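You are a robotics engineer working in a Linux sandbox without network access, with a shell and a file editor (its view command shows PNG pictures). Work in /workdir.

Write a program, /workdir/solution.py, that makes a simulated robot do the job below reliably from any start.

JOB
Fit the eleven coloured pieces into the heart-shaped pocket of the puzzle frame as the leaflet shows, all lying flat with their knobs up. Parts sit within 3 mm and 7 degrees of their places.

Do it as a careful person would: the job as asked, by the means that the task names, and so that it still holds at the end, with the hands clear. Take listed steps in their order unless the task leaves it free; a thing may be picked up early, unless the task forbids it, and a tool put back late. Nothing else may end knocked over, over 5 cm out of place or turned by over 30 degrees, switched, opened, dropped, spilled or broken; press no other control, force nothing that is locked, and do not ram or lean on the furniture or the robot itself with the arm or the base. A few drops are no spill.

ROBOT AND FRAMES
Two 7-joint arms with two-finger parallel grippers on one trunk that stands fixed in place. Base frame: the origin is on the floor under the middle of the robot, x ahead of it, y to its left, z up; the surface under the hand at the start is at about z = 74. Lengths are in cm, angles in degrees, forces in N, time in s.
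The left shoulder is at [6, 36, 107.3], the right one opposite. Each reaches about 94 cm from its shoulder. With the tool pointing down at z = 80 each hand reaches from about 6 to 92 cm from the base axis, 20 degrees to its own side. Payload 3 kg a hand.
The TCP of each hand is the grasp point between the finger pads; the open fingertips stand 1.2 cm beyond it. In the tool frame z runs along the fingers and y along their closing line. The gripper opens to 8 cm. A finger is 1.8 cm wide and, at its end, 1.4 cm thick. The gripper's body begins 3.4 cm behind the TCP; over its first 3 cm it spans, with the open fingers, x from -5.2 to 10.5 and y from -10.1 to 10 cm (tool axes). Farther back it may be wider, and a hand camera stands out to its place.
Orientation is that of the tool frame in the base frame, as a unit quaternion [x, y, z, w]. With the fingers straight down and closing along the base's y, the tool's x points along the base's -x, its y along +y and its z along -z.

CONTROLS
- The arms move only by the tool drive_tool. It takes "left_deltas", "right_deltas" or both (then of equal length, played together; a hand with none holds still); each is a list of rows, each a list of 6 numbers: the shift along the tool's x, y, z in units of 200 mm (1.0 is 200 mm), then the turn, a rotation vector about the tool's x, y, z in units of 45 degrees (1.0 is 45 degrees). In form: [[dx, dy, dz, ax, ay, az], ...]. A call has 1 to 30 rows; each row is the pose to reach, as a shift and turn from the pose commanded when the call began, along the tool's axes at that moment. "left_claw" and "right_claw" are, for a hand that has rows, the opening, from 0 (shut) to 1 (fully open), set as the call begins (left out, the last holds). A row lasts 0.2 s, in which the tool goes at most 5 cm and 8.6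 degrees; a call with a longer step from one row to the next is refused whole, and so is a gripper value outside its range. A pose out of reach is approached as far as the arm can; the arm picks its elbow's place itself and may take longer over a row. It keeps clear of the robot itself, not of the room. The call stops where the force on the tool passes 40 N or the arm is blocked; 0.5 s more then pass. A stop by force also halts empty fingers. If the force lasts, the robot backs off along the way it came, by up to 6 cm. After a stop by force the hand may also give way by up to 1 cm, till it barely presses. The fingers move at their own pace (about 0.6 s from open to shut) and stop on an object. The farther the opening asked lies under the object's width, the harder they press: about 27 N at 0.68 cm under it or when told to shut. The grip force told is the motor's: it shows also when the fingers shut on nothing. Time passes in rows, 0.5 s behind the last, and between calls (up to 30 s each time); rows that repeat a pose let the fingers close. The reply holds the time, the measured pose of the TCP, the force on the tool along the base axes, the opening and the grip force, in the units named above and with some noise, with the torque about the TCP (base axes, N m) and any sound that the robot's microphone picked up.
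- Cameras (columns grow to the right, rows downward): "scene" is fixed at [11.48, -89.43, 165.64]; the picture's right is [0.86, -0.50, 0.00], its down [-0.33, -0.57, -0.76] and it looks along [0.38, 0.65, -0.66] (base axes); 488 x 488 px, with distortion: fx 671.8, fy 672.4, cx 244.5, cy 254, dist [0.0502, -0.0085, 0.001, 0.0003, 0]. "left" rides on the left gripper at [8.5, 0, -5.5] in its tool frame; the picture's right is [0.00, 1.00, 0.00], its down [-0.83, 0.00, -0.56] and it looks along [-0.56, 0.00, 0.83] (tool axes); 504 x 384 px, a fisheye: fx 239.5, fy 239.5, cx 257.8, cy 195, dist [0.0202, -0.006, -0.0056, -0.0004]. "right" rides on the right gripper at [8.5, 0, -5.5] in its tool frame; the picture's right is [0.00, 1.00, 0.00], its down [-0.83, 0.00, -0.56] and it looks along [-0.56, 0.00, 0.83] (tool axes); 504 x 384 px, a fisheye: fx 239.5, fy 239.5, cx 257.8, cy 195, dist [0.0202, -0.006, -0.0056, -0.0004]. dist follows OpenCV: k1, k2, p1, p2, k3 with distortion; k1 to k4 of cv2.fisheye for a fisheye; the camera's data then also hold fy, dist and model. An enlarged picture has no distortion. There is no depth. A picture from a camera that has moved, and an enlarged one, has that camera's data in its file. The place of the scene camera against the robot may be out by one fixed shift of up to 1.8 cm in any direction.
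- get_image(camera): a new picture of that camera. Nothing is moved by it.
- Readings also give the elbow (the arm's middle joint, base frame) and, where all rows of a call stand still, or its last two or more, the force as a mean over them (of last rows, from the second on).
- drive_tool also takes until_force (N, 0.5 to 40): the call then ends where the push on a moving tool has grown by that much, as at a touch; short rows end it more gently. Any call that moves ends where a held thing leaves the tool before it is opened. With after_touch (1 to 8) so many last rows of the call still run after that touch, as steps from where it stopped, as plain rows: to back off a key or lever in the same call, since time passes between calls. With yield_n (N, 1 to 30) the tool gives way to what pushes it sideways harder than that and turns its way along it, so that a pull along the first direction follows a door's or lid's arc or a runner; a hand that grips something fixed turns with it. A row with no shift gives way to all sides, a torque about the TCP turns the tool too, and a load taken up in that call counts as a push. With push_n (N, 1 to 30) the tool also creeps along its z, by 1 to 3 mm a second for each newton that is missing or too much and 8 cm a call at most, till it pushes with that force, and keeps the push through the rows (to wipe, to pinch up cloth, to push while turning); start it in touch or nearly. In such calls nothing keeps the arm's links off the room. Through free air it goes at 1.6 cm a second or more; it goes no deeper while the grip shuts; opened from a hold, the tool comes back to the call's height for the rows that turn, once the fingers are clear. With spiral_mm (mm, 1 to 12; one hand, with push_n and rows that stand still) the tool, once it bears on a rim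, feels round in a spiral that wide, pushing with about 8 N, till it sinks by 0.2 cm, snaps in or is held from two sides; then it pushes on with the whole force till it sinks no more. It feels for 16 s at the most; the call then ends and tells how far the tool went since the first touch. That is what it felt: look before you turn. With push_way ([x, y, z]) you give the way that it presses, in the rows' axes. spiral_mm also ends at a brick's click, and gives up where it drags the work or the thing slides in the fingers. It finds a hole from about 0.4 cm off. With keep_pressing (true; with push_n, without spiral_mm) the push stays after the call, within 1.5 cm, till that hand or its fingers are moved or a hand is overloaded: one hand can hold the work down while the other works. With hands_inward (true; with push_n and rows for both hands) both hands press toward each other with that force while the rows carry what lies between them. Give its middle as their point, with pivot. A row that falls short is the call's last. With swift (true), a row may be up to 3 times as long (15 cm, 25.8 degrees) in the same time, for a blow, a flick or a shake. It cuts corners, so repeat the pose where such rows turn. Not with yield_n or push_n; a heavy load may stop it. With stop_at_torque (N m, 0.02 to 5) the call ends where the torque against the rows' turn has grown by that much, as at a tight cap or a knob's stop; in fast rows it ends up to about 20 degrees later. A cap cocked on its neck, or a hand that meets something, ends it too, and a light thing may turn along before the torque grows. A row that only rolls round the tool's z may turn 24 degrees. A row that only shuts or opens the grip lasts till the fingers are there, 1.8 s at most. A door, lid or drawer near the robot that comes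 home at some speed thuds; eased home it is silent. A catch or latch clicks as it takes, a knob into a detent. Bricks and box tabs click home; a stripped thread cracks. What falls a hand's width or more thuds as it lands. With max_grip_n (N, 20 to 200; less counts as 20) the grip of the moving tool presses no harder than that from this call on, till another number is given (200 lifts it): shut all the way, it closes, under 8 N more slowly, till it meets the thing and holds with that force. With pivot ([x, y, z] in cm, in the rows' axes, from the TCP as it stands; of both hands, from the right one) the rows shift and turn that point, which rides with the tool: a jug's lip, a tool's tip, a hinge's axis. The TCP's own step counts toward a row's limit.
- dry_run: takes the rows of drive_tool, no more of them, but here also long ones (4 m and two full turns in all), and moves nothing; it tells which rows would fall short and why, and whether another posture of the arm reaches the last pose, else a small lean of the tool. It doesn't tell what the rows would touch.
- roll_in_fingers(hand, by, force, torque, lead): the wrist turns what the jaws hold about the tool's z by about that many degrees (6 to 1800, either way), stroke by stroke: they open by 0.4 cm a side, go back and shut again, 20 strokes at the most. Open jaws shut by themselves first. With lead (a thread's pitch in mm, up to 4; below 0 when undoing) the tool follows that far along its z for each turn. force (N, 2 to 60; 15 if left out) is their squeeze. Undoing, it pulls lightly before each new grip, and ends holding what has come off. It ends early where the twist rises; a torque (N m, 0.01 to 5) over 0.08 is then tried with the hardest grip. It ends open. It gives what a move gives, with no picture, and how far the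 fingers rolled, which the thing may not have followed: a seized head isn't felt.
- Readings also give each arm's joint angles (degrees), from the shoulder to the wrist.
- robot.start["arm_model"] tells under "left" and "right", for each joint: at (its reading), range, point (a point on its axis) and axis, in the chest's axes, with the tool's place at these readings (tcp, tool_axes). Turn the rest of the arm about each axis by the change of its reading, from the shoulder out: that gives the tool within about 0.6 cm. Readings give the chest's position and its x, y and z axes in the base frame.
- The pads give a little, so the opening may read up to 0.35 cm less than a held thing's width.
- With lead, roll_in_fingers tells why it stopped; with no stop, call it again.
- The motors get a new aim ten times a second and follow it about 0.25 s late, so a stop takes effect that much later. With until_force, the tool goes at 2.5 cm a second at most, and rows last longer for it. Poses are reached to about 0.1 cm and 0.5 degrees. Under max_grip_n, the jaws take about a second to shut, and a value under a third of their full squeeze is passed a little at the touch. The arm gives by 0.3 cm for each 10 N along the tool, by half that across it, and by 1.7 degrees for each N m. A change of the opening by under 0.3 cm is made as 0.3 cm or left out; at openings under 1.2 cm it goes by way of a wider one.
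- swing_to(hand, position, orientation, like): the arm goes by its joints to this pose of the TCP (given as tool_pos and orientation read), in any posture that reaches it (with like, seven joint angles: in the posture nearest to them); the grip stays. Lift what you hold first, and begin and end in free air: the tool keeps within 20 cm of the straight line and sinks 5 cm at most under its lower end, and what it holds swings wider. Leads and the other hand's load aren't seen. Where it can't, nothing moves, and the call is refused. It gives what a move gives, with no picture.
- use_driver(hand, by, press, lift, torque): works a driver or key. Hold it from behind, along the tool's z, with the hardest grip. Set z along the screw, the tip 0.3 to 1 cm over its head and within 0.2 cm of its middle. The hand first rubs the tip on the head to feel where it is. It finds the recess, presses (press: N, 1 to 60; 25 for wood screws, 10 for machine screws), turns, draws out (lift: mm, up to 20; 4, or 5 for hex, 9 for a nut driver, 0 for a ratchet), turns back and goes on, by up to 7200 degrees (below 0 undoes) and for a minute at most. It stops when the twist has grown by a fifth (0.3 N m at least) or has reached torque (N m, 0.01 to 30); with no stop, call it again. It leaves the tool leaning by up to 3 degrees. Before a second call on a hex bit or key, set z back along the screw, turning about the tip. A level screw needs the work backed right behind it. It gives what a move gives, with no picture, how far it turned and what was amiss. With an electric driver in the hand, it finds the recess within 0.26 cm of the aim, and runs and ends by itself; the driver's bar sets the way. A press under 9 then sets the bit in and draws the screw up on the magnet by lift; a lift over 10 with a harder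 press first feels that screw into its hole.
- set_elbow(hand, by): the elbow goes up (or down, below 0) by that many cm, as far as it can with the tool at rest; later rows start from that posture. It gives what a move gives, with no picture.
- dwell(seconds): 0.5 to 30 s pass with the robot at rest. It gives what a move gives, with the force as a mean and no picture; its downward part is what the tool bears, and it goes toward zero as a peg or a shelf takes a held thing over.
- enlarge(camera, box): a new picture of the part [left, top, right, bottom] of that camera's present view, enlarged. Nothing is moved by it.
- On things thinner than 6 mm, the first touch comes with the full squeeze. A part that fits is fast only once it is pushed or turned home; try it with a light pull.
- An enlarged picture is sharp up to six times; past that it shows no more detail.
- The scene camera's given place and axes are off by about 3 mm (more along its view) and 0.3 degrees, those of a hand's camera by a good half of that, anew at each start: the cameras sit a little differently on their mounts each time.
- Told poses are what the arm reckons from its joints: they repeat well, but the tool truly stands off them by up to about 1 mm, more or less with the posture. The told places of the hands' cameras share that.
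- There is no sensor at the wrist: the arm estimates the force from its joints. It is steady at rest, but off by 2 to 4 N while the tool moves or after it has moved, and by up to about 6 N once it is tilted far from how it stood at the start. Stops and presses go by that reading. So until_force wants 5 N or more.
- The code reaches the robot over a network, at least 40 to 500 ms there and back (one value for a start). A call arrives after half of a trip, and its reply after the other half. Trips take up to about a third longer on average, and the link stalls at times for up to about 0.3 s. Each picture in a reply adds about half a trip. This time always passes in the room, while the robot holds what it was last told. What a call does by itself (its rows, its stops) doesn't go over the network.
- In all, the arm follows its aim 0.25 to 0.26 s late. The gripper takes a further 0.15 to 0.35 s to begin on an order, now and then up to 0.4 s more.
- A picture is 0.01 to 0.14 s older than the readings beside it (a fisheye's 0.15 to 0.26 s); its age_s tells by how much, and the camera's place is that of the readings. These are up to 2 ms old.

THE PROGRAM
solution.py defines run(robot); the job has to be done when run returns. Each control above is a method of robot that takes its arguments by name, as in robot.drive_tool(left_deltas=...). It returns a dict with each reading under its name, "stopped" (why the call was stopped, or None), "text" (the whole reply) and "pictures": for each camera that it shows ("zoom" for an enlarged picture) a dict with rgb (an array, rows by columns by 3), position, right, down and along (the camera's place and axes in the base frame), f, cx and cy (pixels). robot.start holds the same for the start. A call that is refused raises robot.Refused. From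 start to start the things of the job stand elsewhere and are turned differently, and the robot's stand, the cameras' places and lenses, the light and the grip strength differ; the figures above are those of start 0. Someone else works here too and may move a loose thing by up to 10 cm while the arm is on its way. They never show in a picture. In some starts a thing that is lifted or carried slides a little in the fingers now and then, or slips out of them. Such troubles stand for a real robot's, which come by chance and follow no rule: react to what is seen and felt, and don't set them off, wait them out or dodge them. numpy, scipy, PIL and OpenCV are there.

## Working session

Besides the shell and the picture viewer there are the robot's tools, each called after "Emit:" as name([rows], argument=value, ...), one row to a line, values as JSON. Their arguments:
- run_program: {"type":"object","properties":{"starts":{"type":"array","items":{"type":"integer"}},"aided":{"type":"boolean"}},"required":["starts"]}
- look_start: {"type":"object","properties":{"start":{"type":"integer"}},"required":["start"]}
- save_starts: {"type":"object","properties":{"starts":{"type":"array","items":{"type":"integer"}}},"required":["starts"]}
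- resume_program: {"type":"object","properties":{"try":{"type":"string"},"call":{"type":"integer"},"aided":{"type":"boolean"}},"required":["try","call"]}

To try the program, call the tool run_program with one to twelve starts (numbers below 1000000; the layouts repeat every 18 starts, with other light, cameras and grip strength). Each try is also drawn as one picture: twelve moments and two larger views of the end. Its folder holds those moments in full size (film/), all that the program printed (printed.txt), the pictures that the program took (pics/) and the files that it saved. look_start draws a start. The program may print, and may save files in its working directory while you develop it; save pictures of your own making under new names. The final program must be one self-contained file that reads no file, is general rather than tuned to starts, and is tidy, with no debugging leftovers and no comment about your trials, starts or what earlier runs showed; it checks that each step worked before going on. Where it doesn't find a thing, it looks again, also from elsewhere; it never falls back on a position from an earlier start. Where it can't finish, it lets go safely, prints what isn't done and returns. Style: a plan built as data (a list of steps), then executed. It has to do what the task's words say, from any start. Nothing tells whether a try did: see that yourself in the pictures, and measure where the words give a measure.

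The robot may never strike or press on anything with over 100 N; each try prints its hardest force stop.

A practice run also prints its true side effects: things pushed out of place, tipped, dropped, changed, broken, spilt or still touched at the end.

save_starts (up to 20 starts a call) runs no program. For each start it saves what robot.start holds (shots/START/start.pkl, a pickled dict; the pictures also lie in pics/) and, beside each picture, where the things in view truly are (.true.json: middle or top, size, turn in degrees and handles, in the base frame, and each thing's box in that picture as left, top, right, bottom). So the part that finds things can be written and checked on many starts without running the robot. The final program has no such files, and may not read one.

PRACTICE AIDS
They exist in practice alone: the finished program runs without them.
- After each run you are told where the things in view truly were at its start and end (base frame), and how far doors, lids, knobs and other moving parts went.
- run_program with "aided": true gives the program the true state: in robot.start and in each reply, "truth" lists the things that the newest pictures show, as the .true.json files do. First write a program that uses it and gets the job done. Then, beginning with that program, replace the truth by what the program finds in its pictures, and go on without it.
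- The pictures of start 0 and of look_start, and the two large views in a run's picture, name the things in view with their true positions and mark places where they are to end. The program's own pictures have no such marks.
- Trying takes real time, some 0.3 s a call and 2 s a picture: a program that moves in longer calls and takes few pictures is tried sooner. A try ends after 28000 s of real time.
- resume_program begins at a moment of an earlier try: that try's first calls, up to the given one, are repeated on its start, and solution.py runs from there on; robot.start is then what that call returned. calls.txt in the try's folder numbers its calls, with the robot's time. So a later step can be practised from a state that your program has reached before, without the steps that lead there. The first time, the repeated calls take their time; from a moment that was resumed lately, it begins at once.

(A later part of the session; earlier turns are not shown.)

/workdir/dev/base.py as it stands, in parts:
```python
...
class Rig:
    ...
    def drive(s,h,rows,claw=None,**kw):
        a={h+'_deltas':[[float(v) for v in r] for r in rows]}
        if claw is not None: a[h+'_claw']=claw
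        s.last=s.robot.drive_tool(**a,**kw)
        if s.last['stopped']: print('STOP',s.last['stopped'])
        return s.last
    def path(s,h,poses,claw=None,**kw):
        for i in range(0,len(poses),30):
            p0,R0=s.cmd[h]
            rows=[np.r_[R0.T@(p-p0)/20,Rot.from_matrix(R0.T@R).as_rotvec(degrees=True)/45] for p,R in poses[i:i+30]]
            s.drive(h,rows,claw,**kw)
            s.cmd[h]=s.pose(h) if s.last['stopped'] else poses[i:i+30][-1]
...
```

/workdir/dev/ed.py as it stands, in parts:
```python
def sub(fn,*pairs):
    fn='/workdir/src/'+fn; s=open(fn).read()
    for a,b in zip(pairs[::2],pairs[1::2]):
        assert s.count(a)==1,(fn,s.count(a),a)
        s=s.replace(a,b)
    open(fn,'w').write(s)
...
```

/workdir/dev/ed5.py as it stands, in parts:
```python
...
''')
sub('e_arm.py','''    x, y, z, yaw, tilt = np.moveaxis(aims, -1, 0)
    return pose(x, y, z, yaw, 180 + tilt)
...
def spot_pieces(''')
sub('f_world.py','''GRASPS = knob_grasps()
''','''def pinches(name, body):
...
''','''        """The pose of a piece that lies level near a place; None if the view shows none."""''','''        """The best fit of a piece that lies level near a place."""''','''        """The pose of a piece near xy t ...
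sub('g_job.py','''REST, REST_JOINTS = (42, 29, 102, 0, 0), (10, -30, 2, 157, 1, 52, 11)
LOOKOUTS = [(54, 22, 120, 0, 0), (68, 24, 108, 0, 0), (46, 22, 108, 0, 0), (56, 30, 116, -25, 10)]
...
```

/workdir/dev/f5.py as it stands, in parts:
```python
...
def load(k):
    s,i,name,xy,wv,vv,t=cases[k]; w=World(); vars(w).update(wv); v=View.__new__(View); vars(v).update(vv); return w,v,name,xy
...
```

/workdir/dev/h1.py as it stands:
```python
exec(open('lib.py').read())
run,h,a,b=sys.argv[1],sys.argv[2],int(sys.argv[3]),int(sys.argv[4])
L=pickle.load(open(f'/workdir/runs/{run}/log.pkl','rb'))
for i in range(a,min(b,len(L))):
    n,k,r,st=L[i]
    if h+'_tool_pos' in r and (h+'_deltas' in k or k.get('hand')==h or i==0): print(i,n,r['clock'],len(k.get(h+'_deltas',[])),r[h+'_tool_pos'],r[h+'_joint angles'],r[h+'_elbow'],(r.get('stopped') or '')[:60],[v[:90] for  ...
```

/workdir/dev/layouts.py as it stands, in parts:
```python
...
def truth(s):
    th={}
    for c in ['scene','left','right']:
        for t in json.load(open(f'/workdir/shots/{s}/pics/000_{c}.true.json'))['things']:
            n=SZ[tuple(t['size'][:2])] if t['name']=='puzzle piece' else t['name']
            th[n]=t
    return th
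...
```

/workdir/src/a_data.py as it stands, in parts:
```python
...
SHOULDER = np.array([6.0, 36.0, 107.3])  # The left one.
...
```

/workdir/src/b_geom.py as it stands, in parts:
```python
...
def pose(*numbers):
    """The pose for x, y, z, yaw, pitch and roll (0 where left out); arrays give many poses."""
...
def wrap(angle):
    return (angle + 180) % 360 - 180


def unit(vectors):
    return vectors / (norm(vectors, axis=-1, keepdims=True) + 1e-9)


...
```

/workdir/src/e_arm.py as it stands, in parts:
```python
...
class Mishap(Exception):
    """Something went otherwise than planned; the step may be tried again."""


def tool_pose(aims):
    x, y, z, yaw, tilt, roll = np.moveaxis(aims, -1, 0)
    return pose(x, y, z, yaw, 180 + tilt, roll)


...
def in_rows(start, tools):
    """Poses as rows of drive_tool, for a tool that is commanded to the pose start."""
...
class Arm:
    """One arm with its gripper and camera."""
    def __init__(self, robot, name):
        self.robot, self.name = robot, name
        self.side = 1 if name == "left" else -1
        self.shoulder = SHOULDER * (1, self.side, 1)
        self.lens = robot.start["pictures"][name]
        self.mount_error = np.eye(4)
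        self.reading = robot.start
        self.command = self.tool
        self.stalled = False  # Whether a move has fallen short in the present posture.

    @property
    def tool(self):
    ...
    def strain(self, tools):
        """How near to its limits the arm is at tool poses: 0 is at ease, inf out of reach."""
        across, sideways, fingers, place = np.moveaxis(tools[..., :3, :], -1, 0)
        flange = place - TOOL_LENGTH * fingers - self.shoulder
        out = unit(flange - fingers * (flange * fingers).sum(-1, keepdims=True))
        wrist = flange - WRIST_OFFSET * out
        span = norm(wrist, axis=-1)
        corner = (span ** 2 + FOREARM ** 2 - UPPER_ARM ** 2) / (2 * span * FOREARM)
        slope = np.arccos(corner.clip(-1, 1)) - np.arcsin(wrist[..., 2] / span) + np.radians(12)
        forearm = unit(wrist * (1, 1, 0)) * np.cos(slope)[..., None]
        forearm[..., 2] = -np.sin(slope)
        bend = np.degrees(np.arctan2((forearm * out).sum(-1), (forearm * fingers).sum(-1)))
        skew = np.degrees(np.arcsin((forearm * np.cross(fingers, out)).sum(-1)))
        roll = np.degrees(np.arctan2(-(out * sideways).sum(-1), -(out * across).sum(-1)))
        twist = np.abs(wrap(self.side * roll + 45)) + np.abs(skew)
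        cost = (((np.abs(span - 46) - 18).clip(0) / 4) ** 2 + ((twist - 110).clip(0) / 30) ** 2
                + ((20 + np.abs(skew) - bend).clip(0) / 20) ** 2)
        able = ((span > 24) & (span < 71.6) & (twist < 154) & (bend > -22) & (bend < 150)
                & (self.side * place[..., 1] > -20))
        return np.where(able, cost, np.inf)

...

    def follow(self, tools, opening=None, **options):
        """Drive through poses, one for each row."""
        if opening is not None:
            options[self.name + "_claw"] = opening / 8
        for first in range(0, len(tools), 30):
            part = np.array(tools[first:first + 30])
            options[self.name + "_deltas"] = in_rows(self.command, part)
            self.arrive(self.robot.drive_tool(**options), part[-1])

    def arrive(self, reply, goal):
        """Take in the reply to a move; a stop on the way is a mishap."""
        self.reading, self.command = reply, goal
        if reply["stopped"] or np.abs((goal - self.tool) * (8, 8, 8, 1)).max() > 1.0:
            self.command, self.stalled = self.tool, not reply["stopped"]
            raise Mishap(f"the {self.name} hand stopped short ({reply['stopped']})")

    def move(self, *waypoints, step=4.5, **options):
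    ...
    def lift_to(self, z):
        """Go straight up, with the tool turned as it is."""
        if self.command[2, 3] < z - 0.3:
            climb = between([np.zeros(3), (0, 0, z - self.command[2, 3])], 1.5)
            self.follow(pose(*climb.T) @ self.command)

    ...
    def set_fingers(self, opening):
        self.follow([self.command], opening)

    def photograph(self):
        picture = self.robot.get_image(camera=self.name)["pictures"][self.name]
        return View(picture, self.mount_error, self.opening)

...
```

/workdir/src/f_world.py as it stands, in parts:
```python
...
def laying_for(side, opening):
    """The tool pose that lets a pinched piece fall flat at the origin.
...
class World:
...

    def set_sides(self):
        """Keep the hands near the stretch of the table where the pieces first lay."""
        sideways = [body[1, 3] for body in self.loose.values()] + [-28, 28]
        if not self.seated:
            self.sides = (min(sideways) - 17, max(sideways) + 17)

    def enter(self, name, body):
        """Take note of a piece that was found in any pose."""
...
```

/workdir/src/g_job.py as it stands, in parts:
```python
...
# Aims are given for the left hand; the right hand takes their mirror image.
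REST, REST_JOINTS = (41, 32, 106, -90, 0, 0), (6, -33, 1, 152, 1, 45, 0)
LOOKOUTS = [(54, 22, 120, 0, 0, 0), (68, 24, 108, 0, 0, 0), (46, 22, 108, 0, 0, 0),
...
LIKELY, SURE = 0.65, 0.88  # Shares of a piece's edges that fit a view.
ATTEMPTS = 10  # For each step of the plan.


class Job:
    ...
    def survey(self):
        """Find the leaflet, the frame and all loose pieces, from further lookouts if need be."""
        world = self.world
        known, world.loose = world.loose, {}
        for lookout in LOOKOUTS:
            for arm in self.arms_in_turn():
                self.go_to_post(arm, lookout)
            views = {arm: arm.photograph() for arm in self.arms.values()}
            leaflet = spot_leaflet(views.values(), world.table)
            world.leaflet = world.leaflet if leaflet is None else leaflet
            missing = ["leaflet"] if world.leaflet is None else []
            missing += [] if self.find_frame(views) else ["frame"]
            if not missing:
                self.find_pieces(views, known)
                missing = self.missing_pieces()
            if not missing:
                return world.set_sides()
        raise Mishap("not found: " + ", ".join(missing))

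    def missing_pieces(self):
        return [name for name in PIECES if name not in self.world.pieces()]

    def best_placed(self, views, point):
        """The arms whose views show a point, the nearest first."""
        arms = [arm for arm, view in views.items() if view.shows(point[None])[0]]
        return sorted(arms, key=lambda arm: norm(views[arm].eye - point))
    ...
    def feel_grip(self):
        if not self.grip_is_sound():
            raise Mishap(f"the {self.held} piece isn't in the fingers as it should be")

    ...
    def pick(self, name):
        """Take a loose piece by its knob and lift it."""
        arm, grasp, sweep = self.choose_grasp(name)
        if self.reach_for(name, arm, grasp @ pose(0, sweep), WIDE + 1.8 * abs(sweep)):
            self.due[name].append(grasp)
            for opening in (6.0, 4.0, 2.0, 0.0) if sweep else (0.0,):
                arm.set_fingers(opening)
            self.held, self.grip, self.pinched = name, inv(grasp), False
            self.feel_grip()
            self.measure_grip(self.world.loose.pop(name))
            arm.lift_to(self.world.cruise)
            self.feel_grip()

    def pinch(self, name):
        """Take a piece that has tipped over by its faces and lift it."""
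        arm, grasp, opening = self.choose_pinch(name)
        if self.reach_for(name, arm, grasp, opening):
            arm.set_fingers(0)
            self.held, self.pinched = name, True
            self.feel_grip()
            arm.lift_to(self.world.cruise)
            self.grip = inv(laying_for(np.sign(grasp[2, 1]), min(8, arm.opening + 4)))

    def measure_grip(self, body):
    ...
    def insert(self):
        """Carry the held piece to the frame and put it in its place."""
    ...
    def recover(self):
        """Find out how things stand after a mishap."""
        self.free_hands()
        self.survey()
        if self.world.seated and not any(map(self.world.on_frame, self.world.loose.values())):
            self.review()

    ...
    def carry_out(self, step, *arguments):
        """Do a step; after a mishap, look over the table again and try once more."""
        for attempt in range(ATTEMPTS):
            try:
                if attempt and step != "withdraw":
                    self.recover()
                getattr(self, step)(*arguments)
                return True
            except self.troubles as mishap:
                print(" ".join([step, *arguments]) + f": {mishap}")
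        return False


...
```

```bash
cd /workdir/dev; python3 - <<'E'
exec(open('lib.py').read())
L=pickle.load(open('/workdir/runs/015_start1/log.pkl','rb'))
for i in range(324,338):
    n,k,r,st=L[i]
    print(i,n,{a:b for a,b in k.items() if 'deltas' not in a}, r.get('right_tool_pos'), r.get('right_ft_force'), r.get('right_grip_width'), r.get('right_grasp_force'), r.get('stopped'))
    if i in (331,332,333): print(r['text'][:900])
E
grep -nE "#3(2|3)[0-9] " ../runs/015_start1/trace.txt | cut -c1-200; ls ../runs/015_start1 ../runs/015_start1/pics | head -30
```

```text
324 drive_tool {'right_claw': 0.4} [73.41, -2.84, 93.0] [-0.8, 0.9, 0.3] 3.18 0.1 None
325 enlarge {'camera': 'right', 'box': [170, 39, 345, 214]} None None None None None
326 dry_run {} None None None None None
327 drive_tool {'right_claw': np.float64(0.6139748966287397)} [72.57, -3.32, 85.19] [0.6, 2.3, -0.2] 4.88 0.0 None
328 set_elbow {'hand': 'right', 'by': 15} [72.57, -3.36, 85.24] [0.5, 1.1, -0.3] 4.88 0.2 None
329 enlarge {'camera': 'right', 'box': [180, 102, 325, 246]} None None None None None
330 drive_tool {} [72.52, -3.4, 81.17] [-1.2, 2.0, -1.1] 4.88 0.0 None
331 drive_tool {'until_force': 15} [72.46, -3.35, 78.7] [-0.1, 2.0, -0.1] 4.88 0.1 None
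clock: 729.8
left_tool_pos: [41.0, 31.99, 106.05]
left_orientation: [0.706, 0.708, -0.001, -0.002]
left_ft_force: [1.5, -0.2, -1.4]
left_wrist_torque: [0.02, 0.15, 0.03]
left_grip_width: 3.22
left_grasp_force: 0.0
left_joint angles: [41.6, -40.7, -32.3, 152.3, -22.5, 65.7, -64.1]
left_elbow: [-2.51, 49.5, 135.79]
right_tool_pos: [72.46, -3.35, 78.7]
right_orientation: [1.0, -0.021, -0.001, 0.001]
right_ft_force: [-0.1, 2.0, -0.1]
right_wrist_torque: [-0.12, 0.02, -0.07]
right_grip_width: 4.88
right_grasp_force: 0.1
right_joint angles: [19.1, 56.4, 9.7, 74.7, -10.7, 49.9, -146.2]
right_elbow: [34.71, -24.61, 117.99]
right joints allow a turn about the tool's z of: [290.0, -70.0]
chest position: [0.01, 0.0, 107.29]
chest axes: [[1.0, 0.0, 0.0], [0.0, 1.0, 0.0], [0.0, 0.0, 1.0]]
332 drive_tool {'right_claw': 0.0} [72.71, -3.02, 79.85] [-0.2, 4.9, 17.2] 1.15 35.1 None
clock: 731.2
left_tool_pos: [40.96, 32.0, 106.06]
left_orientation: [0.706, 0.708, -0.001, -0.002]
left_ft_force: [1.3, -0.2, -1.3]
left_mean force: [1.44, -0.19, -1.16]
left_wrist_torque: [0.05, 0.16, 0.03]
left_grip_width: 3.22
left_grasp_force: 0.0
left_joint angles: [41.6, -40.7, -32.3, 152.3, -22.5, 65.7, -64.1]
left_elbow: [-2.51, 49.5, 135.79]
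right_tool_pos: [72.71, -3.02, 79.85]
right_orientation: [1.0, -0.021, 0.002, -0.004]
right_ft_force: [-0.2, 4.9, 17.2]
right_mean force: [-0.29, 3.54, 9.46]
right_wrist_torque: [-0.2, 0.18, -0.2]
right_grip_width: 1.15
right_grasp_force: 35.1
right_joint angles: [19.0, 55.8, 10.0, 74.2, -10.3, 50.6, -146.4]
right_elbow: [34.61, -24.72, 118.41]
right joints allow a turn about the tool's z of: [290.0, -70.0]
chest position: [-0.03, 0.01, 107.29]
chest axes: [[1.0, 0.0, 0.0004], [0.0, 1.0, -0.0001], [-0.0004, 0.0001, 1.0]]
333 drive_tool {} [72.54, -3.31, 88.01] [-1.7, 0.1, -1.6] 1.15 34.7 None
clock: 733.8
left_tool_pos: [41.0, 31.99, 106.05]
left_orientation: [0.706, 0.708, -0.001, -0.002]
left_ft_force: [1.3, 0.1, -1.2]
left_wrist_torque: [0.03, 0.16, 0.05]
left_grip_width: 3.22
left_grasp_force: 0.0
left_joint angles: [41.6, -40.7, -32.3, 152.3, -22.5, 65.7, -64.1]
left_elbow: [-2.51, 49.5, 135.79]
right_tool_pos: [72.54, -3.31, 88.01]
right_orientation: [1.0, -0.021, 0.0, 0.001]
right_ft_force: [-1.7, 0.1, -1.6]
right_wrist_torque: [-0.09, -0.23, 0.0]
right_grip_width: 1.15
right_grasp_force: 34.7
right_joint angles: [17.9, 47.5, 11.5, 76.2, -10.1, 57.3, -146.4]
right_elbow: [32.9, -25.62, 122.7]
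right joints allow a turn about the tool's z of: [290.0, -70.0]
chest position: [0.01, 0.0, 107.29]
chest axes: [[1.0, 0.0, 0.0], [0.0, 1.0, 0.0], [0.0, 0.0, 1.0]]
334 drive_tool {} [70.55, -4.27, 92.69] [-0.1, 1.5, -3.4] 1.15 35.0 None
335 swing_to {'hand': 'right', 'position': [41.0, -32.0, 106.0], 'orientation': [-0.7071067811865475, 0.7071067811865477, 4.3297802811774664e-17, 4.329780281177467e-17], 'like': [6, -33, 1, 152, 1, 45, 0]} [40.99, -32.0, 105.99] [1.0, 0.6, -1.6] 1.15 35.1 None
336 drive_tool {} [53.98, -22.02, 120.04] [-0.5, 1.5, -2.1] 1.15 35.1 None
337 drive_tool {} [53.99, -22.02, 120.01] [-0.7, 0.9, -0.7] 1.15 35.3 None
132: 694.0 #325 identify_fallen orange [73.39 -2.85] [ 72.51  -2.25  77.69 -80.43] lean 137.1 share 0.93
133: 694.0 #325 survey [ 66.7   -0.23  73.97 -90.65] [83.75  0.5  73.97  1.  ] [-56.68  50.81] whi(67 20 -158) gre(62 -24 -47) pur(70 -37 14) tea(51 2 152) yel(76 -23 -117) red(63 30 155) ora(73 -2 -8
134: 694.0 #326 choose_pinch orange right [ 72.56  -3.32  78.7  177.83  -0.     0.  ] 4.911799173029918
135: 724.6 #329 best_fit orange [ 72.45  -2.29  77.67 -80.58] lean 137.0 share 0.95
136: 731.2 #332 MISHAP the right hand stopped short (None)
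137: 733.8 #333 MISHAP the right hand stopped short (None)
../runs/015_start1:
calls.txt
film
film.png
log.pkl
pics
printed.txt
solution.py
trace.txt

../runs/015_start1/pics:
000_left.json
000_left.png
000_right.json
000_right.png
000_scene.json
000_scene.png
003_left.json
003_left.png
005_right.json
005_right.png
006_zoom.json
006_zoom.png
007_zoom.json
007_zoom.png
008_zoom.json
008_zoom.png
010_zoom.json
010_zoom.png
011_zoom.json
```

```bash
cd /workdir/dev; cat h2.py; python3 - <<'E'
exec(open('lib.py').read())
import glob
from scipy.optimize import least_squares
S=pickle.load(open('/workdir/shots/0/start.pkl','rb'))
for h in ('left','right'):
    m=S['arm_model'][h]
    print({k:(v if k!='joints' else '...') for k,v in m.items()} if isinstance(m,dict) else m)
E
```

```text
exec(open('lib.py').read())
for d in sorted(glob.glob('/workdir/runs/01[34]*')):
    L=pickle.load(open(d+'/log.pkl','rb')); o=[]
    for h,sd in (('left',1),('right',-1)):
        e=[(sd*r[h+'_elbow'][1],i,n,r[h+'_tool_pos']) for i,(n,k,r,_) in enumerate(L) if h+'_elbow' in r]; m=max(e); o.append('%s %.1f #%d %s %s'%(h,*m[:3],np.round(m[3])))
    print(d[-11:],o)
{'at': [7.94, -11.65, 6.17, 143.19, 1.73, 48.35, 12.81], 'range': [[-164.0, 164.0], [-99.0, 99.0], [-164.0, 164.0], [6.0, 174.0], [-164.0, 164.0], [-33.0, 179.0], [-209.0, 119.0]], 'point': [[6.0, 36.0, 0.0], [6.0, 36.0, 0.0], [-0.32, 36.88, 30.95], [7.52, 34.89, 32.61], [40.79, 27.04, 13.28], [40.79, 27.04, 13.28], [49.38, 25.08, 2.58]], 'axis': [[0.0, 0.0, -1.0], [0.1381, 0.9904, 0.0], [0.1999, -0.0279, -0.9794], [0.2415, 0.9702, 0.0217], [-0.729, 0.1666, 0.6639], [0.2221, 0.975, -0.0009], [-0.0007, 0.001, 1.0]], 'slides': [False, False, False, False, False, False, False], 'tcp': [49.39, 25.06, -7.42], 'tool_axes': [[-1.0, 0.0005,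 -0.0007], [0.0005, 1.0, -0.001], [0.0007, -0.001, -1.0]]}
{'at': [13.89, -9.65, 5.65, 143.19, 1.3, 46.4, 18.56], 'range': [[-164.0, 164.0], [-99.0, 99.0], [-164.0, 164.0], [6.0, 174.0], [-164.0, 164.0], [-33.0, 179.0], [-209.0, 119.0]], 'point': [[6.0, -36.0, 0.0], [6.0, -36.0, 0.0], [0.86, -37.27, 31.15], [8.52, -34.54, 32.53], [40.22, -23.7, 12.03], [40.22, -23.7, 12.03], [48.57, -20.9, 1.34]], 'axis': [[0.0, 0.0, 1.0], [-0.24, 0.9708, 0.0], [-0.1628, -0.0402, 0.9858], [-0.3331, 0.9427, -0.0165], [0.6868, 0.2306, -0.6893], [-0.3183, 0.948, -0.0001], [0.0004, 0.0001, -1.0]], 'slides': [False, False, False, False, False, False, False], 'tcp': [48.57, -20.9, -8.66], 'tool_axes': [[-1.0, 0.0, -0.0004], [0.0, 1.0, 0.0001], [0.0004, 0.0001, -1.0]]}
```

```bash
cd /workdir/dev; cat > kin.py <<'E'
from scipy.optimize import least_squares
_S=pickle.load(open('/workdir/shots/0/start.pkl','rb'))
def fk(h,q):
    m=_S['arm_model'][h]; T=np.eye(4); pts=[]
    for a0,p,ax,a in zip(m['at'],m['point'],m['axis'],q):
        pts.append((T@np.r_[p,1])[:3]+(0,0,107.3))
        R=np.eye(4); R[:3,:3]=Rotation.from_rotvec(np.array(ax)*(a-a0),degrees=True).as_matrix(); R[:3,3]=p-R[:3,:3]@p
        T=T@R
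    t=np.eye(4); t[:3,:3]=np.array(m['tool_axes']).T; t[:3,3]=m['tcp']
    return pose(0,0,107.3)@T@t, np.array(pts)
def ik(h,tool,q0,w=1e-3):
    f=lambda q: np.r_[((fk(h,q)[0]-tool)[:3]*(10,10,10,1)).ravel(), w*(q-q0)]
    return least_squares(f,np.array(q0,float)).x
E
python3 - <<'E'
exec(open('lib.py').read()); exec(open('kin.py').read())
for h,sd in (('left',1),('right',-1)):
    q=ik(h,tool_pose(np.array((41,32*sd,106,-90*sd,0,0.))),(6,-33,1,152,1,50,-84)); print(q.round(1), fk(h,q)[1].round(1)[[3,4,6]])
# wrist/elbow outward at worst moments
for d in sorted(glob.glob('/workdir/runs/01[345]*')):
    L=pickle.load(open(d+'/log.pkl','rb')); o=[]
    for h,sd in (('left',1),('right',-1)):
        e=[(sd*r[h+'_elbow'][1],i,n,r[h+'_tool_pos'],r[h+'_joint angles']) for i,(n,k,r,_) in enumerate(L) if h+'_elbow' in r]; m=max(e)
        w=max(sd*fk(h,x[4])[1][4,1] for x in e)
        o.append('%s elb %.1f #%d %s %s wr %.1f maxwr %.1f'%(h[0],*m[:3],np.round(m[3]),sd*fk(h,m[4])[1][4,1],w))
    print(d[-11:],o)
E
```

```text
[  5.6 -34.7   0.9 153.5   0.6  61.2 -83.9] [[ -5.1  37.  138. ]
 [ 32.3  32.9 126.7]
 [ 41.   32.  116. ]]
[  5.6 -34.7   0.9 153.5   0.6  61.2 -83.9] [[ -5.2 -37.  138. ]
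 [ 32.2 -32.9 126.7]
 [ 41.  -32.  116. ]]
013_start36 ['l elb 37.1 #331 drive_tool [ 42.  29. 102.] wr 30.6 maxwr 37.1', 'r elb 37.2 #325 swing_to [ 42. -29. 102.] wr 30.6 maxwr 32.0']
013_start38 ['l elb 37.5 #269 drive_tool [58. 42. 77.] wr 40.6 maxwr 40.8', 'r elb 38.6 #216 drive_tool [ 76. -42.  83.] wr 41.4 maxwr 41.4']
013_start39 ['l elb 38.4 #257 drive_tool [86. 35. 83.] wr 36.5 maxwr 37.9', 'r elb 38.8 #93 drive_tool [ 74. -26.  82.] wr 28.8 maxwr 33.1']
013_start40 ['l elb 37.1 #361 swing_to [ 42.  29. 102.] wr 30.6 maxwr 30.6', 'r elb 39.1 #234 drive_tool [ 63. -39.  77.] wr 39.5 maxwr 39.5']
013_start41 ['l elb 37.2 #279 swing_to [ 42.  29. 102.] wr 30.6 maxwr 31.8', 'r elb 40.8 #314 drive_tool [ 75. -51.  77.] wr 48.4 maxwr 48.5']
013_start43 ['l elb 41.5 #99 drive_tool [56. 42. 77.] wr 42.2 maxwr 42.2', 'r elb 37.1 #377 swing_to [ 42. -29. 102.] wr 30.6 maxwr 34.5']
013_start44 ['l elb 37.4 #98 swing_to [ 42.  29. 102.] wr 30.7 maxwr 38.1', 'r elb 37.2 #299 drive_tool [ 42. -29. 102.] wr 30.6 maxwr 30.6']
013_start45 ['l elb 37.2 #363 swing_to [ 42.  29. 102.] wr 30.7 maxwr 36.7', 'r elb 37.3 #30 swing_to [ 42. -29. 102.] wr 30.6 maxwr 38.0']
013_start46 ['l elb 37.2 #96 swing_to [ 42.  29. 102.] wr 30.6 maxwr 30.6', 'r elb 41.3 #213 drive_tool [ 49. -51.  77.] wr 47.2 maxwr 47.5']
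013_start47 ['l elb 40.8 #48 drive_tool [93. 35. 83.] wr 38.6 maxwr 38.7', 'r elb 38.0 #303 drive_tool [ 74. -37.  83.] wr 37.2 maxwr 37.6']
013_start48 ['l elb 37.3 #124 swing_to [ 42.  29. 102.] wr 30.6 maxwr 35.5', 'r elb 38.5 #75 drive_tool [ 76. -44.  77.] wr 42.9 maxwr 43.1']
013_start49 ['l elb 38.7 #99 drive_tool [81. 45. 76.] wr 43.6 maxwr 43.6', 'r elb 37.1 #369 swing_to [ 42. -29. 102.] wr 30.6 maxwr 33.1']
/014_start1 ['l elb 37.1 #261 drive_tool [ 42.  29. 102.] wr 30.6 maxwr 33.7', 'r elb 37.7 #144 swing_to [ 54. -22. 120.] wr 25.0 maxwr 30.6']
014_start16 ['l elb 37.3 #124 drive_tool [ 42.  29. 102.] wr 30.6 maxwr 30.7', 'r elb 36.9 #169 drive_tool [ 42. -29. 102.] wr 30.5 maxwr 35.4']
014_start23 ['l elb 37.9 #199 swing_to [ 54.  22. 120.] wr 25.0 maxwr 31.9', 'r elb 40.8 #556 drive_tool [ 75. -51.  77.] wr 48.3 maxwr 48.4']
014_start24 ['l elb 37.0 #217 drive_tool [ 42.  29. 102.] wr 30.6 maxwr 31.2', 'r elb 39.2 #115 drive_tool [ 66. -41.  77.] wr 40.7 maxwr 40.7']
014_start25 ['l elb 38.9 #264 drive_tool [ 54.  22. 120.] wr 25.2 maxwr 38.1', 'r elb 37.1 #30 swing_to [ 42. -29. 102.] wr 30.6 maxwr 30.6']
/014_start6 ['l elb 38.2 #162 drive_tool [ 54.  22. 120.] wr 25.2 maxwr 31.1', 'r elb 42.4 #99 drive_tool [ 67. -41.  77.] wr 41.9 maxwr 41.9']
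/015_start1 ['l elb 54.0 #529 drive_tool [ 41.  32. 106.] wr 36.7 maxwr 36.8', 'r elb 54.4 #115 swing_to [ 41. -32. 106.] wr 36.7 maxwr 37.7']
015_start16 ['l elb 43.3 #87 drive_tool [ 48.  30. 114.] wr 32.1 maxwr 34.6', 'r elb 49.3 #29 swing_to [ 41. -32. 106.] wr 35.7 maxwr 35.8']
015_start23 ['l elb 43.4 #84 swing_to [ 48.  30. 113.] wr 32.1 maxwr 34.4', 'r elb 49.4 #94 drive_tool [ 41. -32. 106.] wr 35.7 maxwr 35.9']
015_start24 ['l elb 43.4 #30 drive_tool [ 49.  29. 108.] wr 31.2 maxwr 34.2', 'r elb 49.3 #29 swing_to [ 41. -32. 106.] wr 35.8 maxwr 35.8']
```

```bash
cd /workdir/dev; cat layouts.py | head -30; python3 h1.py 015_start16 left 0 40 | head -20; head -20 ../runs/015_start16/printed.txt | cut -c1-250
```

```text
import json, numpy as np
SZ={(4.0,4.8):'black',(4.2,4.8):'pink',(4.3,6.3):'purple',(4.4,5.1):'red',(4.5,5.0):'blue',(4.7,4.6):'teal',(4.7,5.7):'yellow',(5.2,4.8):'orange',(5.3,4.5):'white',(5.6,4.8):'brown',(6.3,4.5):'green'}
def truth(s):
    th={}
    for c in ['scene','left','right']:
        for t in json.load(open(f'/workdir/shots/{s}/pics/000_{c}.true.json'))['things']:
            n=SZ[tuple(t['size'][:2])] if t['name']=='puzzle piece' else t['name']
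            th[n]=t
    return th
if __name__=='__main__':
    for s in range(18):
        th=truth(s)
        d=lambda c:(np.hypot(c[0]-6,c[1]-36),np.hypot(c[0]-6,c[1]+36))
        f=th['puzzle frame']
        print(s,'frame L %.1f R %.1f'%d(f['centre']),f['yaw'],'far:',[(n,round(min(d(t['centre'])),1)) for n,t in th.items() if t['name']=='puzzle piece' and min(d(t['centre']))>77])
        P=np.array([t['centre'][:2] for t in th.values() if t['name']=='puzzle piece'])
        D=np.linalg.norm(P[:,None]-P[None],axis=2)+np.eye(len(P))*99
        print('      min spacing',D.min().round(1))
0 start 0.0 0 [67.4, 17.33, 99.19] [11.4, 20.5, 6.1, 102.7, -2.5, 56.9, 18.6] [24.22, 31.4, 134.02]  []
1 drive_tool 2.4 9 [53.99, 22.04, 119.99] [9.8, -11.3, 5.8, 112.3, 1.2, 79.0, 15.4] [7.7, 34.89, 139.88]  []
19 drive_tool 22.0 12 [58.84, -6.81, 93.95] [25.3, 32.9, 14.0, 92.1, 2.0, 58.6, 71.8] [26.81, 24.03, 129.49]  []
21 drive_tool 25.7 14 [58.87, -6.77, 93.99] [18.7, 32.9, 24.1, 94.7, -15.6, 55.7, -0.8] [27.21, 25.31, 129.71]  []
23 drive_tool 29.6 15 [58.82, -6.79, 93.97] [22.3, 34.5, 27.2, 93.7, -45.5, 64.1, -64.4] [26.71, 23.4, 129.19]  []
25 drive_tool 33.2 14 [64.0, -10.9, 94.04] [1.8, 41.7, 39.0, 100.3, -63.7, 18.7, -136.9] [31.59, 30.01, 126.62]  []
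26 set_elbow 34.8 0 [64.0, -10.93, 93.99] [25.9, 33.8, 11.8, 104.9, -26.1, 7.7, -160.3] [27.09, 23.9, 129.11]  ['row 1']
28 drive_tool 36.7 4 [61.96, -9.34, 93.97] [26.2, 30.1, 10.7, 111.0, -27.5, 4.9, -158.5] [25.8, 24.51, 130.6]  []
29 swing_to 40.2 0 [48.48, 28.02, 107.78] [35.7, -27.1, -21.8, 145.6, -21.6, 52.3, -83.3] [1.61, 42.89, 138.91] stopped (left hand): the arm was blocked (forearm on somethi []
31 drive_tool 47.9 17 [53.97, 22.05, 119.95] [24.8, -11.4, -7.8, 112.2, -1.6, 79.0, 17.4] [8.09, 36.3, 139.9]  []
35 drive_tool 52.4 4 [53.97, 22.05, 119.94] [24.8, -11.4, -7.8, 112.3, -1.6, 79.0, 17.3] [8.09, 36.3, 139.9]  []
36 swing_to 55.3 0 [47.03, 30.33, 113.07] [31.3, -27.6, -19.3, 136.1, -12.2, 70.4, -32.6] [0.81, 42.4, 138.89] stopped (left hand): the arm was blocked (forearm on somethi []
37 drive_tool 58.0 10 [53.99, 21.96, 120.0] [27.8, -11.4, -10.4, 112.1, -2.3, 79.2, 18.3] [8.19, 36.48, 139.9]  []
calibrate right: the left hand stopped short (stopped (left hand): the arm was blocked (forearm on something outside); the commanded pose is now the measured one)
calibrate right: the left hand stopped short (stopped (left hand): the arm was blocked (forearm on something outside); the commanded pose is now the measured one)
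calibrate right: the left hand stopped short (stopped (left hand): the arm was blocked (forearm on something outside); the commanded pose is now the measured one)
calibrate right: the left hand stopped short (stopped (left hand): the arm was blocked (forearm on something outside); the commanded pose is now the measured one)
calibrate right: the left hand stopped short (stopped (left hand): the arm was blocked (forearm on something outside); the commanded pose is now the measured one)
calibrate right: the left hand stopped short (stopped (left hand): the arm was blocked (forearm on something outside); the commanded pose is now the measured one)
calibrate right: the left hand stopped short (stopped (left hand): the arm was blocked (forearm on something outside); the commanded pose is now the measured one)
calibrate right: the left hand stopped short (stopped (left hand): the arm was blocked (forearm on something outside); the commanded pose is now the measured one)
calibrate right: the left hand stopped short (stopped (left hand): the arm was blocked (forearm on something outside); the commanded pose is now the measured one)
calibrate right: the left hand stopped short (stopped (left hand): the arm was blocked (forearm on something outside); the commanded pose is now the measured one)
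withdraw: the left hand stopped short (stopped (left hand): the arm was blocked (forearm on something outside); the commanded pose is now the measured one)
withdraw: the left hand stopped short (stopped (left hand): the arm was blocked (forearm on something outside); the commanded pose is now the measured one)
withdraw: the left hand stopped short (stopped (left hand): the arm was blocked (forearm on something outside); the commanded pose is now the measured one)
withdraw: the left hand stopped short (stopped (left hand): the arm was blocked (forearm on something outside); the commanded pose is now the measured one)
withdraw: the left hand stopped short (stopped (left hand): the arm was blocked (forearm on something outside); the commanded pose is now the measured one)
withdraw: the left hand stopped short (stopped (left hand): the arm was blocked (forearm on something outside); the commanded pose is now the measured one)
withdraw: the left hand stopped short (stopped (left hand): the arm was blocked (forearm on something outside); the commanded pose is now the measured one)
withdraw: the left hand stopped short (stopped (left hand): the arm was blocked (forearm on something outside); the commanded pose is now the measured one)
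withdraw: the left hand stopped short (stopped (left hand): the arm was blocked (forearm on something outside); the commanded pose is now the measured one)
withdraw: the left hand stopped short (stopped (left hand): the arm was blocked (forearm on something outside); the commanded pose is now the measured one)
```

```bash
cd /workdir/dev; python3 - <<'E'
exec(open('lib.py').read()); exec(open('kin.py').read())
rows=[]
for d in sorted(glob.glob('/workdir/runs/01[34]*')):
    L=pickle.load(open(d+'/log.pkl','rb'))
    for h,sd in (('left',1),('right',-1)):
        prev=None
        for i,(n,k,r,_) in enumerate(L):
            if h+'_elbow' not in r: continue
            q=r[h+'_joint angles']; p=np.array(r[h+'_tool_pos']); e=np.array(r[h+'_elbow'])
            w=fk(h,q)[1][4]; sh=np.array([6,36*sd]); u=unit(w[:2]-sh); off=sd*(u[0]*(e[1]-sh[1])-u[1]*(e[0]-sh[0]))
            if prev is not None and (h+'_deltas' in k): rows.append((off,off-prev[0],q[6]-prev[1],q[6],sd*p[1],p[0],sd*e[1],d[-2:],h,i))
            prev=(off,q[6])
R=np.array([r[:7] for r in rows])
print(np.percentile(R[:,0],[0,1,50,99,100]))
for r in sorted(rows,key=lambda r:-r[0])[:25]: print(np.round(r[:7],1),r[7:])
print()
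for r in sorted(rows,key=lambda r:-r[6])[:40:3]: print(np.round(r[:7],1),r[7:])
E
python3 - <<'E'
import sys; sys.path.insert(0,'/workdir/dev')
from layouts import *
for s in range(18):
    th=truth(s); P=np.array([t['centre'][:2] for t in th.values() if t['name']=='puzzle piece'])
    print(s,P[:,1].min(),P[:,1].max(),P[:,0].min(),P[:,0].max(),th['puzzle frame']['centre'][:2])
E
```

```text
[-7.099 -4.698  0.636  7.191 10.091]
[  10.1    5.4 -106.3 -136.1    8.6   69.4   36.7] ('41', 'right', 382)
[   9.8    5.2   10.9 -153.6    7.7   72.2   36.8] ('47', 'left', 293)
[   9.7    6.3 -167.3 -129.1   -0.3   66.8   32.3] ('t1', 'left', 239)
[   9.4    9.1 -148.7 -131.7    6.1   60.5   34.2] ('45', 'right', 162)
[   9.3    5.8 -167.9 -126.    -5.1   65.7   29.4] ('39', 'right', 398)
[   9.1    3.4  -75.  -139.1   -8.5   69.    30.9] ('40', 'left', 26)
[   8.9    3.8  -71.9 -136.5  -10.9   64.    30. ] ('16', 'left', 25)
[   8.9    8.8 -174.3 -132.4   11.4   69.6   35.9] ('48', 'right', 218)
[   8.9    4.   -75.1 -140.2   -8.4   69.    30.8] ('41', 'left', 25)
[   8.8    4.   -74.9 -140.3   -6.4   70.2   31.5] ('24', 'left', 25)
[   8.6    4.1  -75.4 -140.8   -2.5   72.6   33. ] ('38', 'left', 25)
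[   8.6    3.8  -75.  -140.1   -6.4   70.2   31.4] ('t6', 'left', 25)
[   8.6    4.   -75.4 -140.8   -4.3   71.6   32.2] ('43', 'right', 38)
[   8.6    4.   -74.5 -139.9   -4.3   71.4   32.2] ('25', 'right', 37)
[   8.5    4.   -75.5 -141.1   -4.    71.8   32.3] ('49', 'right', 37)
[   8.5    4.1  -74.8 -140.5   -1.    73.5   33.5] ('47', 'left', 25)
[   8.4    5.8 -168.  -127.8   -4.9   65.7   28.8] ('39', 'right', 117)
[   8.3    3.3  -68.9 -133.8   -5.6   64.7   32. ] ('36', 'right', 37)
[   8.3    2.9    7.2 -137.1   -4.4   65.6   29.8] ('43', 'right', 204)
[   8.3    3.8  -73.9 -139.5    5.8   75.1   36.1] ('49', 'left', 26)
[   8.3    4.1  -75.3 -141.3    3.1   75.6   34.9] ('47', 'right', 36)
[   8.2    3.7  -71.8 -137.2   -2.    69.7   33.2] ('44', 'right', 37)
[   8.1    3.2  -70.1 -134.8   -5.1   65.6   32. ] ('39', 'right', 36)
[   8.1    3.6  -70.8 -136.3    4.1   71.6   35.6] ('43', 'left', 26)
[   8.1    8.8 -114.5 -119.8   -6.2   57.8   26.8] ('45', 'right', 249)

[  3.5   0.1   0.7 -58.8  41.   66.6  42.4] ('t6', 'right', 98)
[  3.4   1.9 -80.5 -60.5  41.2  66.7  42. ] ('t6', 'right', 95)
[  2.2  -0.1   0.  -69.8  41.6  55.9  41.4] ('43', 'left', 100)
[  2.2   0.    2.  -71.   41.6  55.8  41.1] ('43', 'left', 98)
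[ -1.2  -0.    0.  -22.9  50.7  74.9  40.8] ('41', 'right', 314)
[-0.9 -0.1 -1.4 50.2 50.9 49.1 40.7] ('46', 'right', 211)
[  1.8   0.    0.  -22.3  41.5  61.4  40.7] ('23', 'right', 112)
[ -1.3   0.    0.1 -22.8  50.7  74.9  40.6] ('41', 'right', 312)
[  1.8  -0.1   1.  -22.9  41.5  61.4  40.5] ('23', 'right', 110)
[ -1.3  -0.1   0.4 -22.9  50.6  74.9  40.4] ('23', 'right', 558)
[  1.8  -0.   -1.5 -23.8  41.5  61.4  40.2] ('23', 'right', 114)
[-0.9 -0.   2.2 51.4 50.9 49.1 39.9] ('46', 'right', 215)
[   0.8    0.1    0.3 -101.3   41.    66.5   39.2] ('24', 'right', 114)
[   0.9    0.1   -0.3 -101.6   41.1   66.5   39. ] ('24', 'right', 117)
0 -31.4 38.2 39.4 83.7 [64.6, 5.7]
1 -39.7 34.3 39.4 76.0 [66.7, -0.3]
2 -41.8 42.0 45.5 86.4 [72.9, -2.6]
3 -32.0 37.6 44.5 86.3 [65.6, 5.1]
4 -39.4 29.9 47.2 80.4 [69.5, -8.8]
5 -50.7 31.5 50.9 86.0 [69.4, -8.6]
6 -41.1 31.1 63.0 90.3 [75.6, -10.1]
7 -34.8 43.8 43.4 94.2 [71.4, 4.3]
8 -28.9 39.1 43.8 89.3 [69.7, 2.0]
9 -38.7 37.4 42.6 84.1 [62.3, -0.3]
10 -50.8 26.9 41.6 85.8 [68.6, -2.6]
11 -36.9 35.6 54.3 92.9 [76.8, -2.5]
12 -44.0 35.5 51.0 89.7 [68.2, -6.5]
13 -29.6 45.0 50.5 87.4 [75.3, 6.2]
14 -44.5 33.7 43.8 86.5 [69.3, -12.0]
15 -47.7 27.9 41.6 83.3 [69.4, -11.4]
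16 -38.6 20.0 41.5 92.4 [63.9, -10.9]
17 -45.3 32.3 43.5 77.5 [64.4, -7.2]
```

```bash
cd /workdir; grep -n "^33[0-3]\|^ *33[0-3]" runs/015_start1/calls.txt | cut -c1-200; cat > solution.py <<'E'
import numpy as np
def run(robot):
    def show(t,r): print(t, r['clock'], r['right_tool_pos'], r['right_orientation'], r['right_ft_force'], r['right_grip_width'], r['stopped']); print([k+': '+str(v)[:200] for k,v in r.items() if not k.startswith(('left','right','chest','pictures','text','clock','truth'))])
    show('start', robot.start)
    show('shut', robot.drive_tool(right_deltas=[[0]*6]*12, right_claw=0, yield_n=6))
    show('still', robot.drive_tool(right_deltas=[[0]*6]*3))
    show('lift', robot.drive_tool(right_deltas=[[0,0,-0.05*k,0,0,0] for k in range(1,7)]))
    robot.get_image(camera='right')
E
```

```text
330:330 727.2 s drive_tool
331:331 729.8 s drive_tool
332:332 731.2 s drive_tool
333:333 733.8 s drive_tool
```

Emit:
resume_program(try="015_start1", call=331)

```text
start 1: the program ran to its end; ended at 737 s after 4 calls; force stops 0; side effects: hp orange is still touched; picture: runs/016_start1/film.png
truly, at the start (base frame, cm): puzzle frame middle [66.7, -0.3, 74.9], turned -91.0 degrees; puzzle piece middle [62.8, 30.3, 75.5], turned 155.0 degrees; puzzle piece middle [76.0, -22.7, 75.5], turned -117.0 degrees; puzzle piece middle [51.0, 1.3, 75.5], turned 152.0 degrees; puzzle piece middle [69.7, -36.5, 75.5], turned 14.0 degrees; puzzle piece middle [57.9, -39.7, 75.5], turned 96.0 degrees; puzzle piece middle [62.5, -23.7, 75.5], turned -47.0 degrees; puzzle piece middle [66.5, 20.1, 75.5], turned -158.0 degrees; puzzle piece middle [48.4, -23.5, 75.5], turned 133.0 degrees; puzzle piece middle [75.2, 34.3, 75.5], turned 90.0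 degrees; puzzle piece middle [39.4, 27.9, 75.5], turned 14.0 degrees; puzzle piece middle [75.5, 19.3, 75.5], turned -40.0 degrees; leaflet middle [93.5, 0.7, 87.3], turned -89.0 degrees
truly, at the end (base frame, cm): puzzle frame middle [66.7, -0.3, 74.9], turned -91.0 degrees; puzzle piece middle [62.8, 30.3, 75.5], turned 155.0 degrees; puzzle piece middle [76.0, -22.7, 75.5], turned -117.0 degrees; puzzle piece middle [51.0, 1.3, 75.5], turned 152.0 degrees; puzzle piece middle [69.7, -36.5, 75.5], turned 14.0 degrees; puzzle piece middle [72.2, -4.1, 82.6], turned -4.0 degrees; puzzle piece middle [62.5, -23.7, 75.5], turned -47.0 degrees; puzzle piece middle [66.5, 20.1, 75.5], turned -158.0 degrees; puzzle piece middle [64.9, 3.5, 76.6], turned -91.0 degrees; puzzle piece middle [64.2, -4.3, 76.6], turned -90.0 degrees; puzzle piece middle [65.1, -0.7, 76.6], turned -91.0 degrees; puzzle piece middle [61.4, 0.0, 76.6], turned -91.0 degrees; leaflet middle [93.5, 0.7, 87.3], turned -89.0 degrees
start 729.8 [72.45, -3.36, 78.71] [1.0, -0.021, -0.001, 0.001] [-0.1, 2.0, -0.1] 4.88 None
['stopped: None', "arm_model: {'left': {'at': [9.16, 8.78, 4.96, 121.04, -0.96, 50.15, 14.71], 'range': [[-164.0, 164.0], [-99.0, 99.0], [-164.0, 164.0], [6.0, 174.0], [-164.0, 164.0], [-33.0, 179.0], [-209.0, 119.0]], 'point': [["]
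shut 733.4 [72.62, -3.2, 79.89] [1.0, -0.021, 0.001, 0.0] [1.0, 2.8, 5.7] 1.15 None
['stopped: None']
still 734.8 [72.61, -3.22, 79.89] [1.0, -0.021, 0.001, 0.0] [0.7, 2.4, 5.9] 1.15 None
['stopped: None']
lift 736.9 [72.45, -3.26, 85.43] [1.0, -0.021, -0.001, 0.001] [0.2, 2.4, -1.2] 1.15 None
['stopped: None']
```

```bash
cd /workdir/dev; cat ed.py; python3 - <<'E'
exec(open('ed.py').read())
sub('e_arm.py',
'''    """Something went otherwise than planned; the step may be tried again."""
''','''    """Something went otherwise than planned; the step may be tried again."""


class Impasse(Mishap):
    """A mishap that is likely to come again, so it is worth fewer attempts."""
''',
'''        self.stalled = False  # Whether a move has fallen short in the present posture.
''','''        self.stalled = False  # Whether a move has fallen short in the present posture.
        self.elbow_room = 3.0  # How much farther out than the shoulder the elbow may go.
''',
'''        twist = np.abs(wrap(self.side * roll + 45)) + np.abs(skew)
        cost = (((np.abs(span - 46) - 18).clip(0) / 4) ** 2 + ((twist - 110).clip(0) / 30) ** 2
                + ((20 + np.abs(skew) - bend).clip(0) / 20) ** 2)
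''','''        roll = wrap(self.side * roll + 45)  # From the middle of the last joint's range.
        twist = np.abs(roll) + np.abs(skew)
        elbow_out = 0.45 * self.side * wrist[..., 1] + 0.075 * (25 - roll).clip(0)
        excesses = [(np.abs(span - 46) - 18) / 4, (twist - 110) / 30,
                    (20 + np.abs(skew) - bend) / 20, elbow_out - self.elbow_room]
        cost = (np.clip(excesses, 0, None) ** 2).sum(0)
''',
'''    def follow(self, tools, opening=None, **options):
        """Drive through poses, one for each row."""
        if opening is not None:
            options[self.name + "_claw"] = opening / 8
        for first in range(0, len(tools), 30):
            part = np.array(tools[first:first + 30])
            options[self.name + "_deltas"] = in_rows(self.command, part)
            self.arrive(self.robot.drive_tool(**options), part[-1])
''','''    def drive(self, tools, opening=None, **options):
        """The reply to one call that goes through these poses."""
        options[self.name + "_deltas"] = in_rows(self.command, np.array(tools))
        if opening is not None:
            options[self.name + "_claw"] = opening / 8
        return self.robot.drive_tool(**options)

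    def follow(self, tools, opening=None, **options):
        """Drive through any number of poses, one for each row."""
        for first in range(0, len(tools), 30):
            part = tools[first:first + 30]
            self.arrive(self.drive(part, opening, **options), part[-1])
''',
'''            raise Mishap(f"the {self.name} hand stopped short ({reply['stopped']})")
''','''            raise Impasse(f"the {self.name} hand stopped short ({reply['stopped']})")
''',
'''    def photograph(self):
''','''    def pluck(self):
        """Shut the fingers, giving way to what they turn upright, and lift it a little."""
        self.drive([self.command] * 12, 0, yield_n=7)
        self.reading = self.drive(pose(0, 0, [0.5, 1.5, 2.5, 3, 3]) @ self.command)
        self.command = self.tool

    def photograph(self):
''')
sub('g_job.py',
'(6, -33, 1, 152, 1, 45, 0)','(6, -35, 1, 154, 1, 61, -84)',
'''ATTEMPTS = 10  # For each step of the plan.
''','''ATTEMPTS = 10  # For each step of the plan; an impasse counts as three.
''',
'''            if not missing:
                return world.set_sides()
        raise Mishap("not found: " + ", ".join(missing))
''','''            if not missing:
                return self.set_bounds()
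        raise Impasse("not found: " + ", ".join(missing))

    def set_bounds(self):
        """Keep hands and elbows near the stretch of the table where the pieces first lay."""
        world = self.world
        if not self.due:
            sideways = [body[1, 3] for body in world.loose.values()] + [-28, 28]
            world.sides = (min(sideways) - 17, max(sideways) + 17)
            for arm in self.arms.values():
                arm.elbow_room = max(3, max(np.multiply(world.sides, arm.side)) - 45)
''',
'''            for opening in (6.0, 4.0, 2.0, 0.0) if sweep else (0.0,):
                arm.set_fingers(opening)
            self.held, self.grip, self.pinched = name, inv(grasp), False
''','''            self.held, self.grip, self.pinched = name, inv(grasp), False
            for opening in (6.0, 4.0, 2.0, 0.0) if sweep else (0.0,):
                arm.set_fingers(opening)
''',
'''            arm.set_fingers(0)
            self.held, self.pinched = name, True
            self.feel_grip()
            arm.lift_to(self.world.cruise)
            self.grip = inv(laying_for(np.sign(grasp[2, 1]), min(8, arm.opening + 4)))
''','''            arm.pluck()
            self.held, self.pinched = name, True
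            self.grip = inv(laying_for(np.sign(grasp[2, 1]), min(8, arm.opening + 4)))
            self.feel_grip()
            arm.lift_to(self.world.cruise)
''',
'''        for attempt in range(ATTEMPTS):
            try:
                if attempt and step != "withdraw":
                    self.recover()
                getattr(self, step)(*arguments)
                return True
            except self.troubles as mishap:
                print(" ".join([step, *arguments]) + f": {mishap}")
        return False
''','''        attempts = 0
        while attempts < ATTEMPTS:
            try:
                if attempts and step != "withdraw":
                    self.recover()
                getattr(self, step)(*arguments)
                return True
            except self.troubles as mishap:
                print(" ".join([step, *arguments]) + f": {mishap}")
                attempts += 3 if isinstance(mishap, Impasse) else 1
        return False
''')
sub('f_world.py','''    def set_sides(self):
        """Keep the hands near the stretch of the table where the pieces first lay."""
        sideways = [body[1, 3] for body in self.loose.values()] + [-28, 28]
        if not self.seated:
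            self.sides = (min(sideways) - 17, max(sideways) + 17)

''','')
E
./build.sh; python3 - <<'E'
exec(open('lib.py').read()); exec(open('kin.py').read())
# check the elbow model against logs
rows=[]
for d in sorted(glob.glob('/workdir/runs/013*')):
    L=pickle.load(open(d+'/log.pkl','rb'))
    for h,sd in (('left',1),('right',-1)):
        a=Arm.__new__(Arm); a.name=h; a.side=sd; a.shoulder=SHOULDER*(1,sd,1)
        for i,(n,k,r,_) in enumerate(L):
            if h+'_deltas' not in k or n!='drive_tool': continue
            a.reading=r; a.elbow_room=100; c0=a.strain(a.tool); a.elbow_room=-100; c1=a.strain(a.tool)
            if np.isfinite(c0): rows.append((np.sqrt(c1-c0)-100+36, sd*r[h+'_elbow'][1]))
R=np.array(rows); e=R[:,1]-R[:,0]
print(np.percentile(e,[0,1,50,99,100]))
for lo in range(24,44,2):
    m=(R[:,0]>=lo)&(R[:,0]<lo+2)
    if m.any(): print(lo,m.sum(),R[m,1].max().round(1),R[m,1].mean().round(1))
E
```

```text
def sub(fn,*pairs):
    fn='/workdir/src/'+fn; s=open(fn).read()
    for a,b in zip(pairs[::2],pairs[1::2]):
        assert s.count(a)==1,(fn,s.count(a),a)
        s=s.replace(a,b)
    open(fn,'w').write(s)
def between_marks(fn,a,b,new):
    fn='/workdir/src/'+fn; s=open(fn).read(); assert s.count(a)==1,(a,s.count(a)); i=s.index(a); j=s.index(b,i+1) if b else len(s)
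    open(fn,'w').write(s[:i]+new+s[j:])
[-12.871 -11.238  -2.12    4.61    6.213]
24 436 30.5 23.0
26 313 30.5 24.2
28 151 31.0 25.1
30 291 36.0 28.6
32 251 33.8 28.9
34 210 37.0 30.1
36 170 38.8 32.4
38 76 38.7 34.1
40 25 41.3 37.4
42 43 41.5 35.3
```

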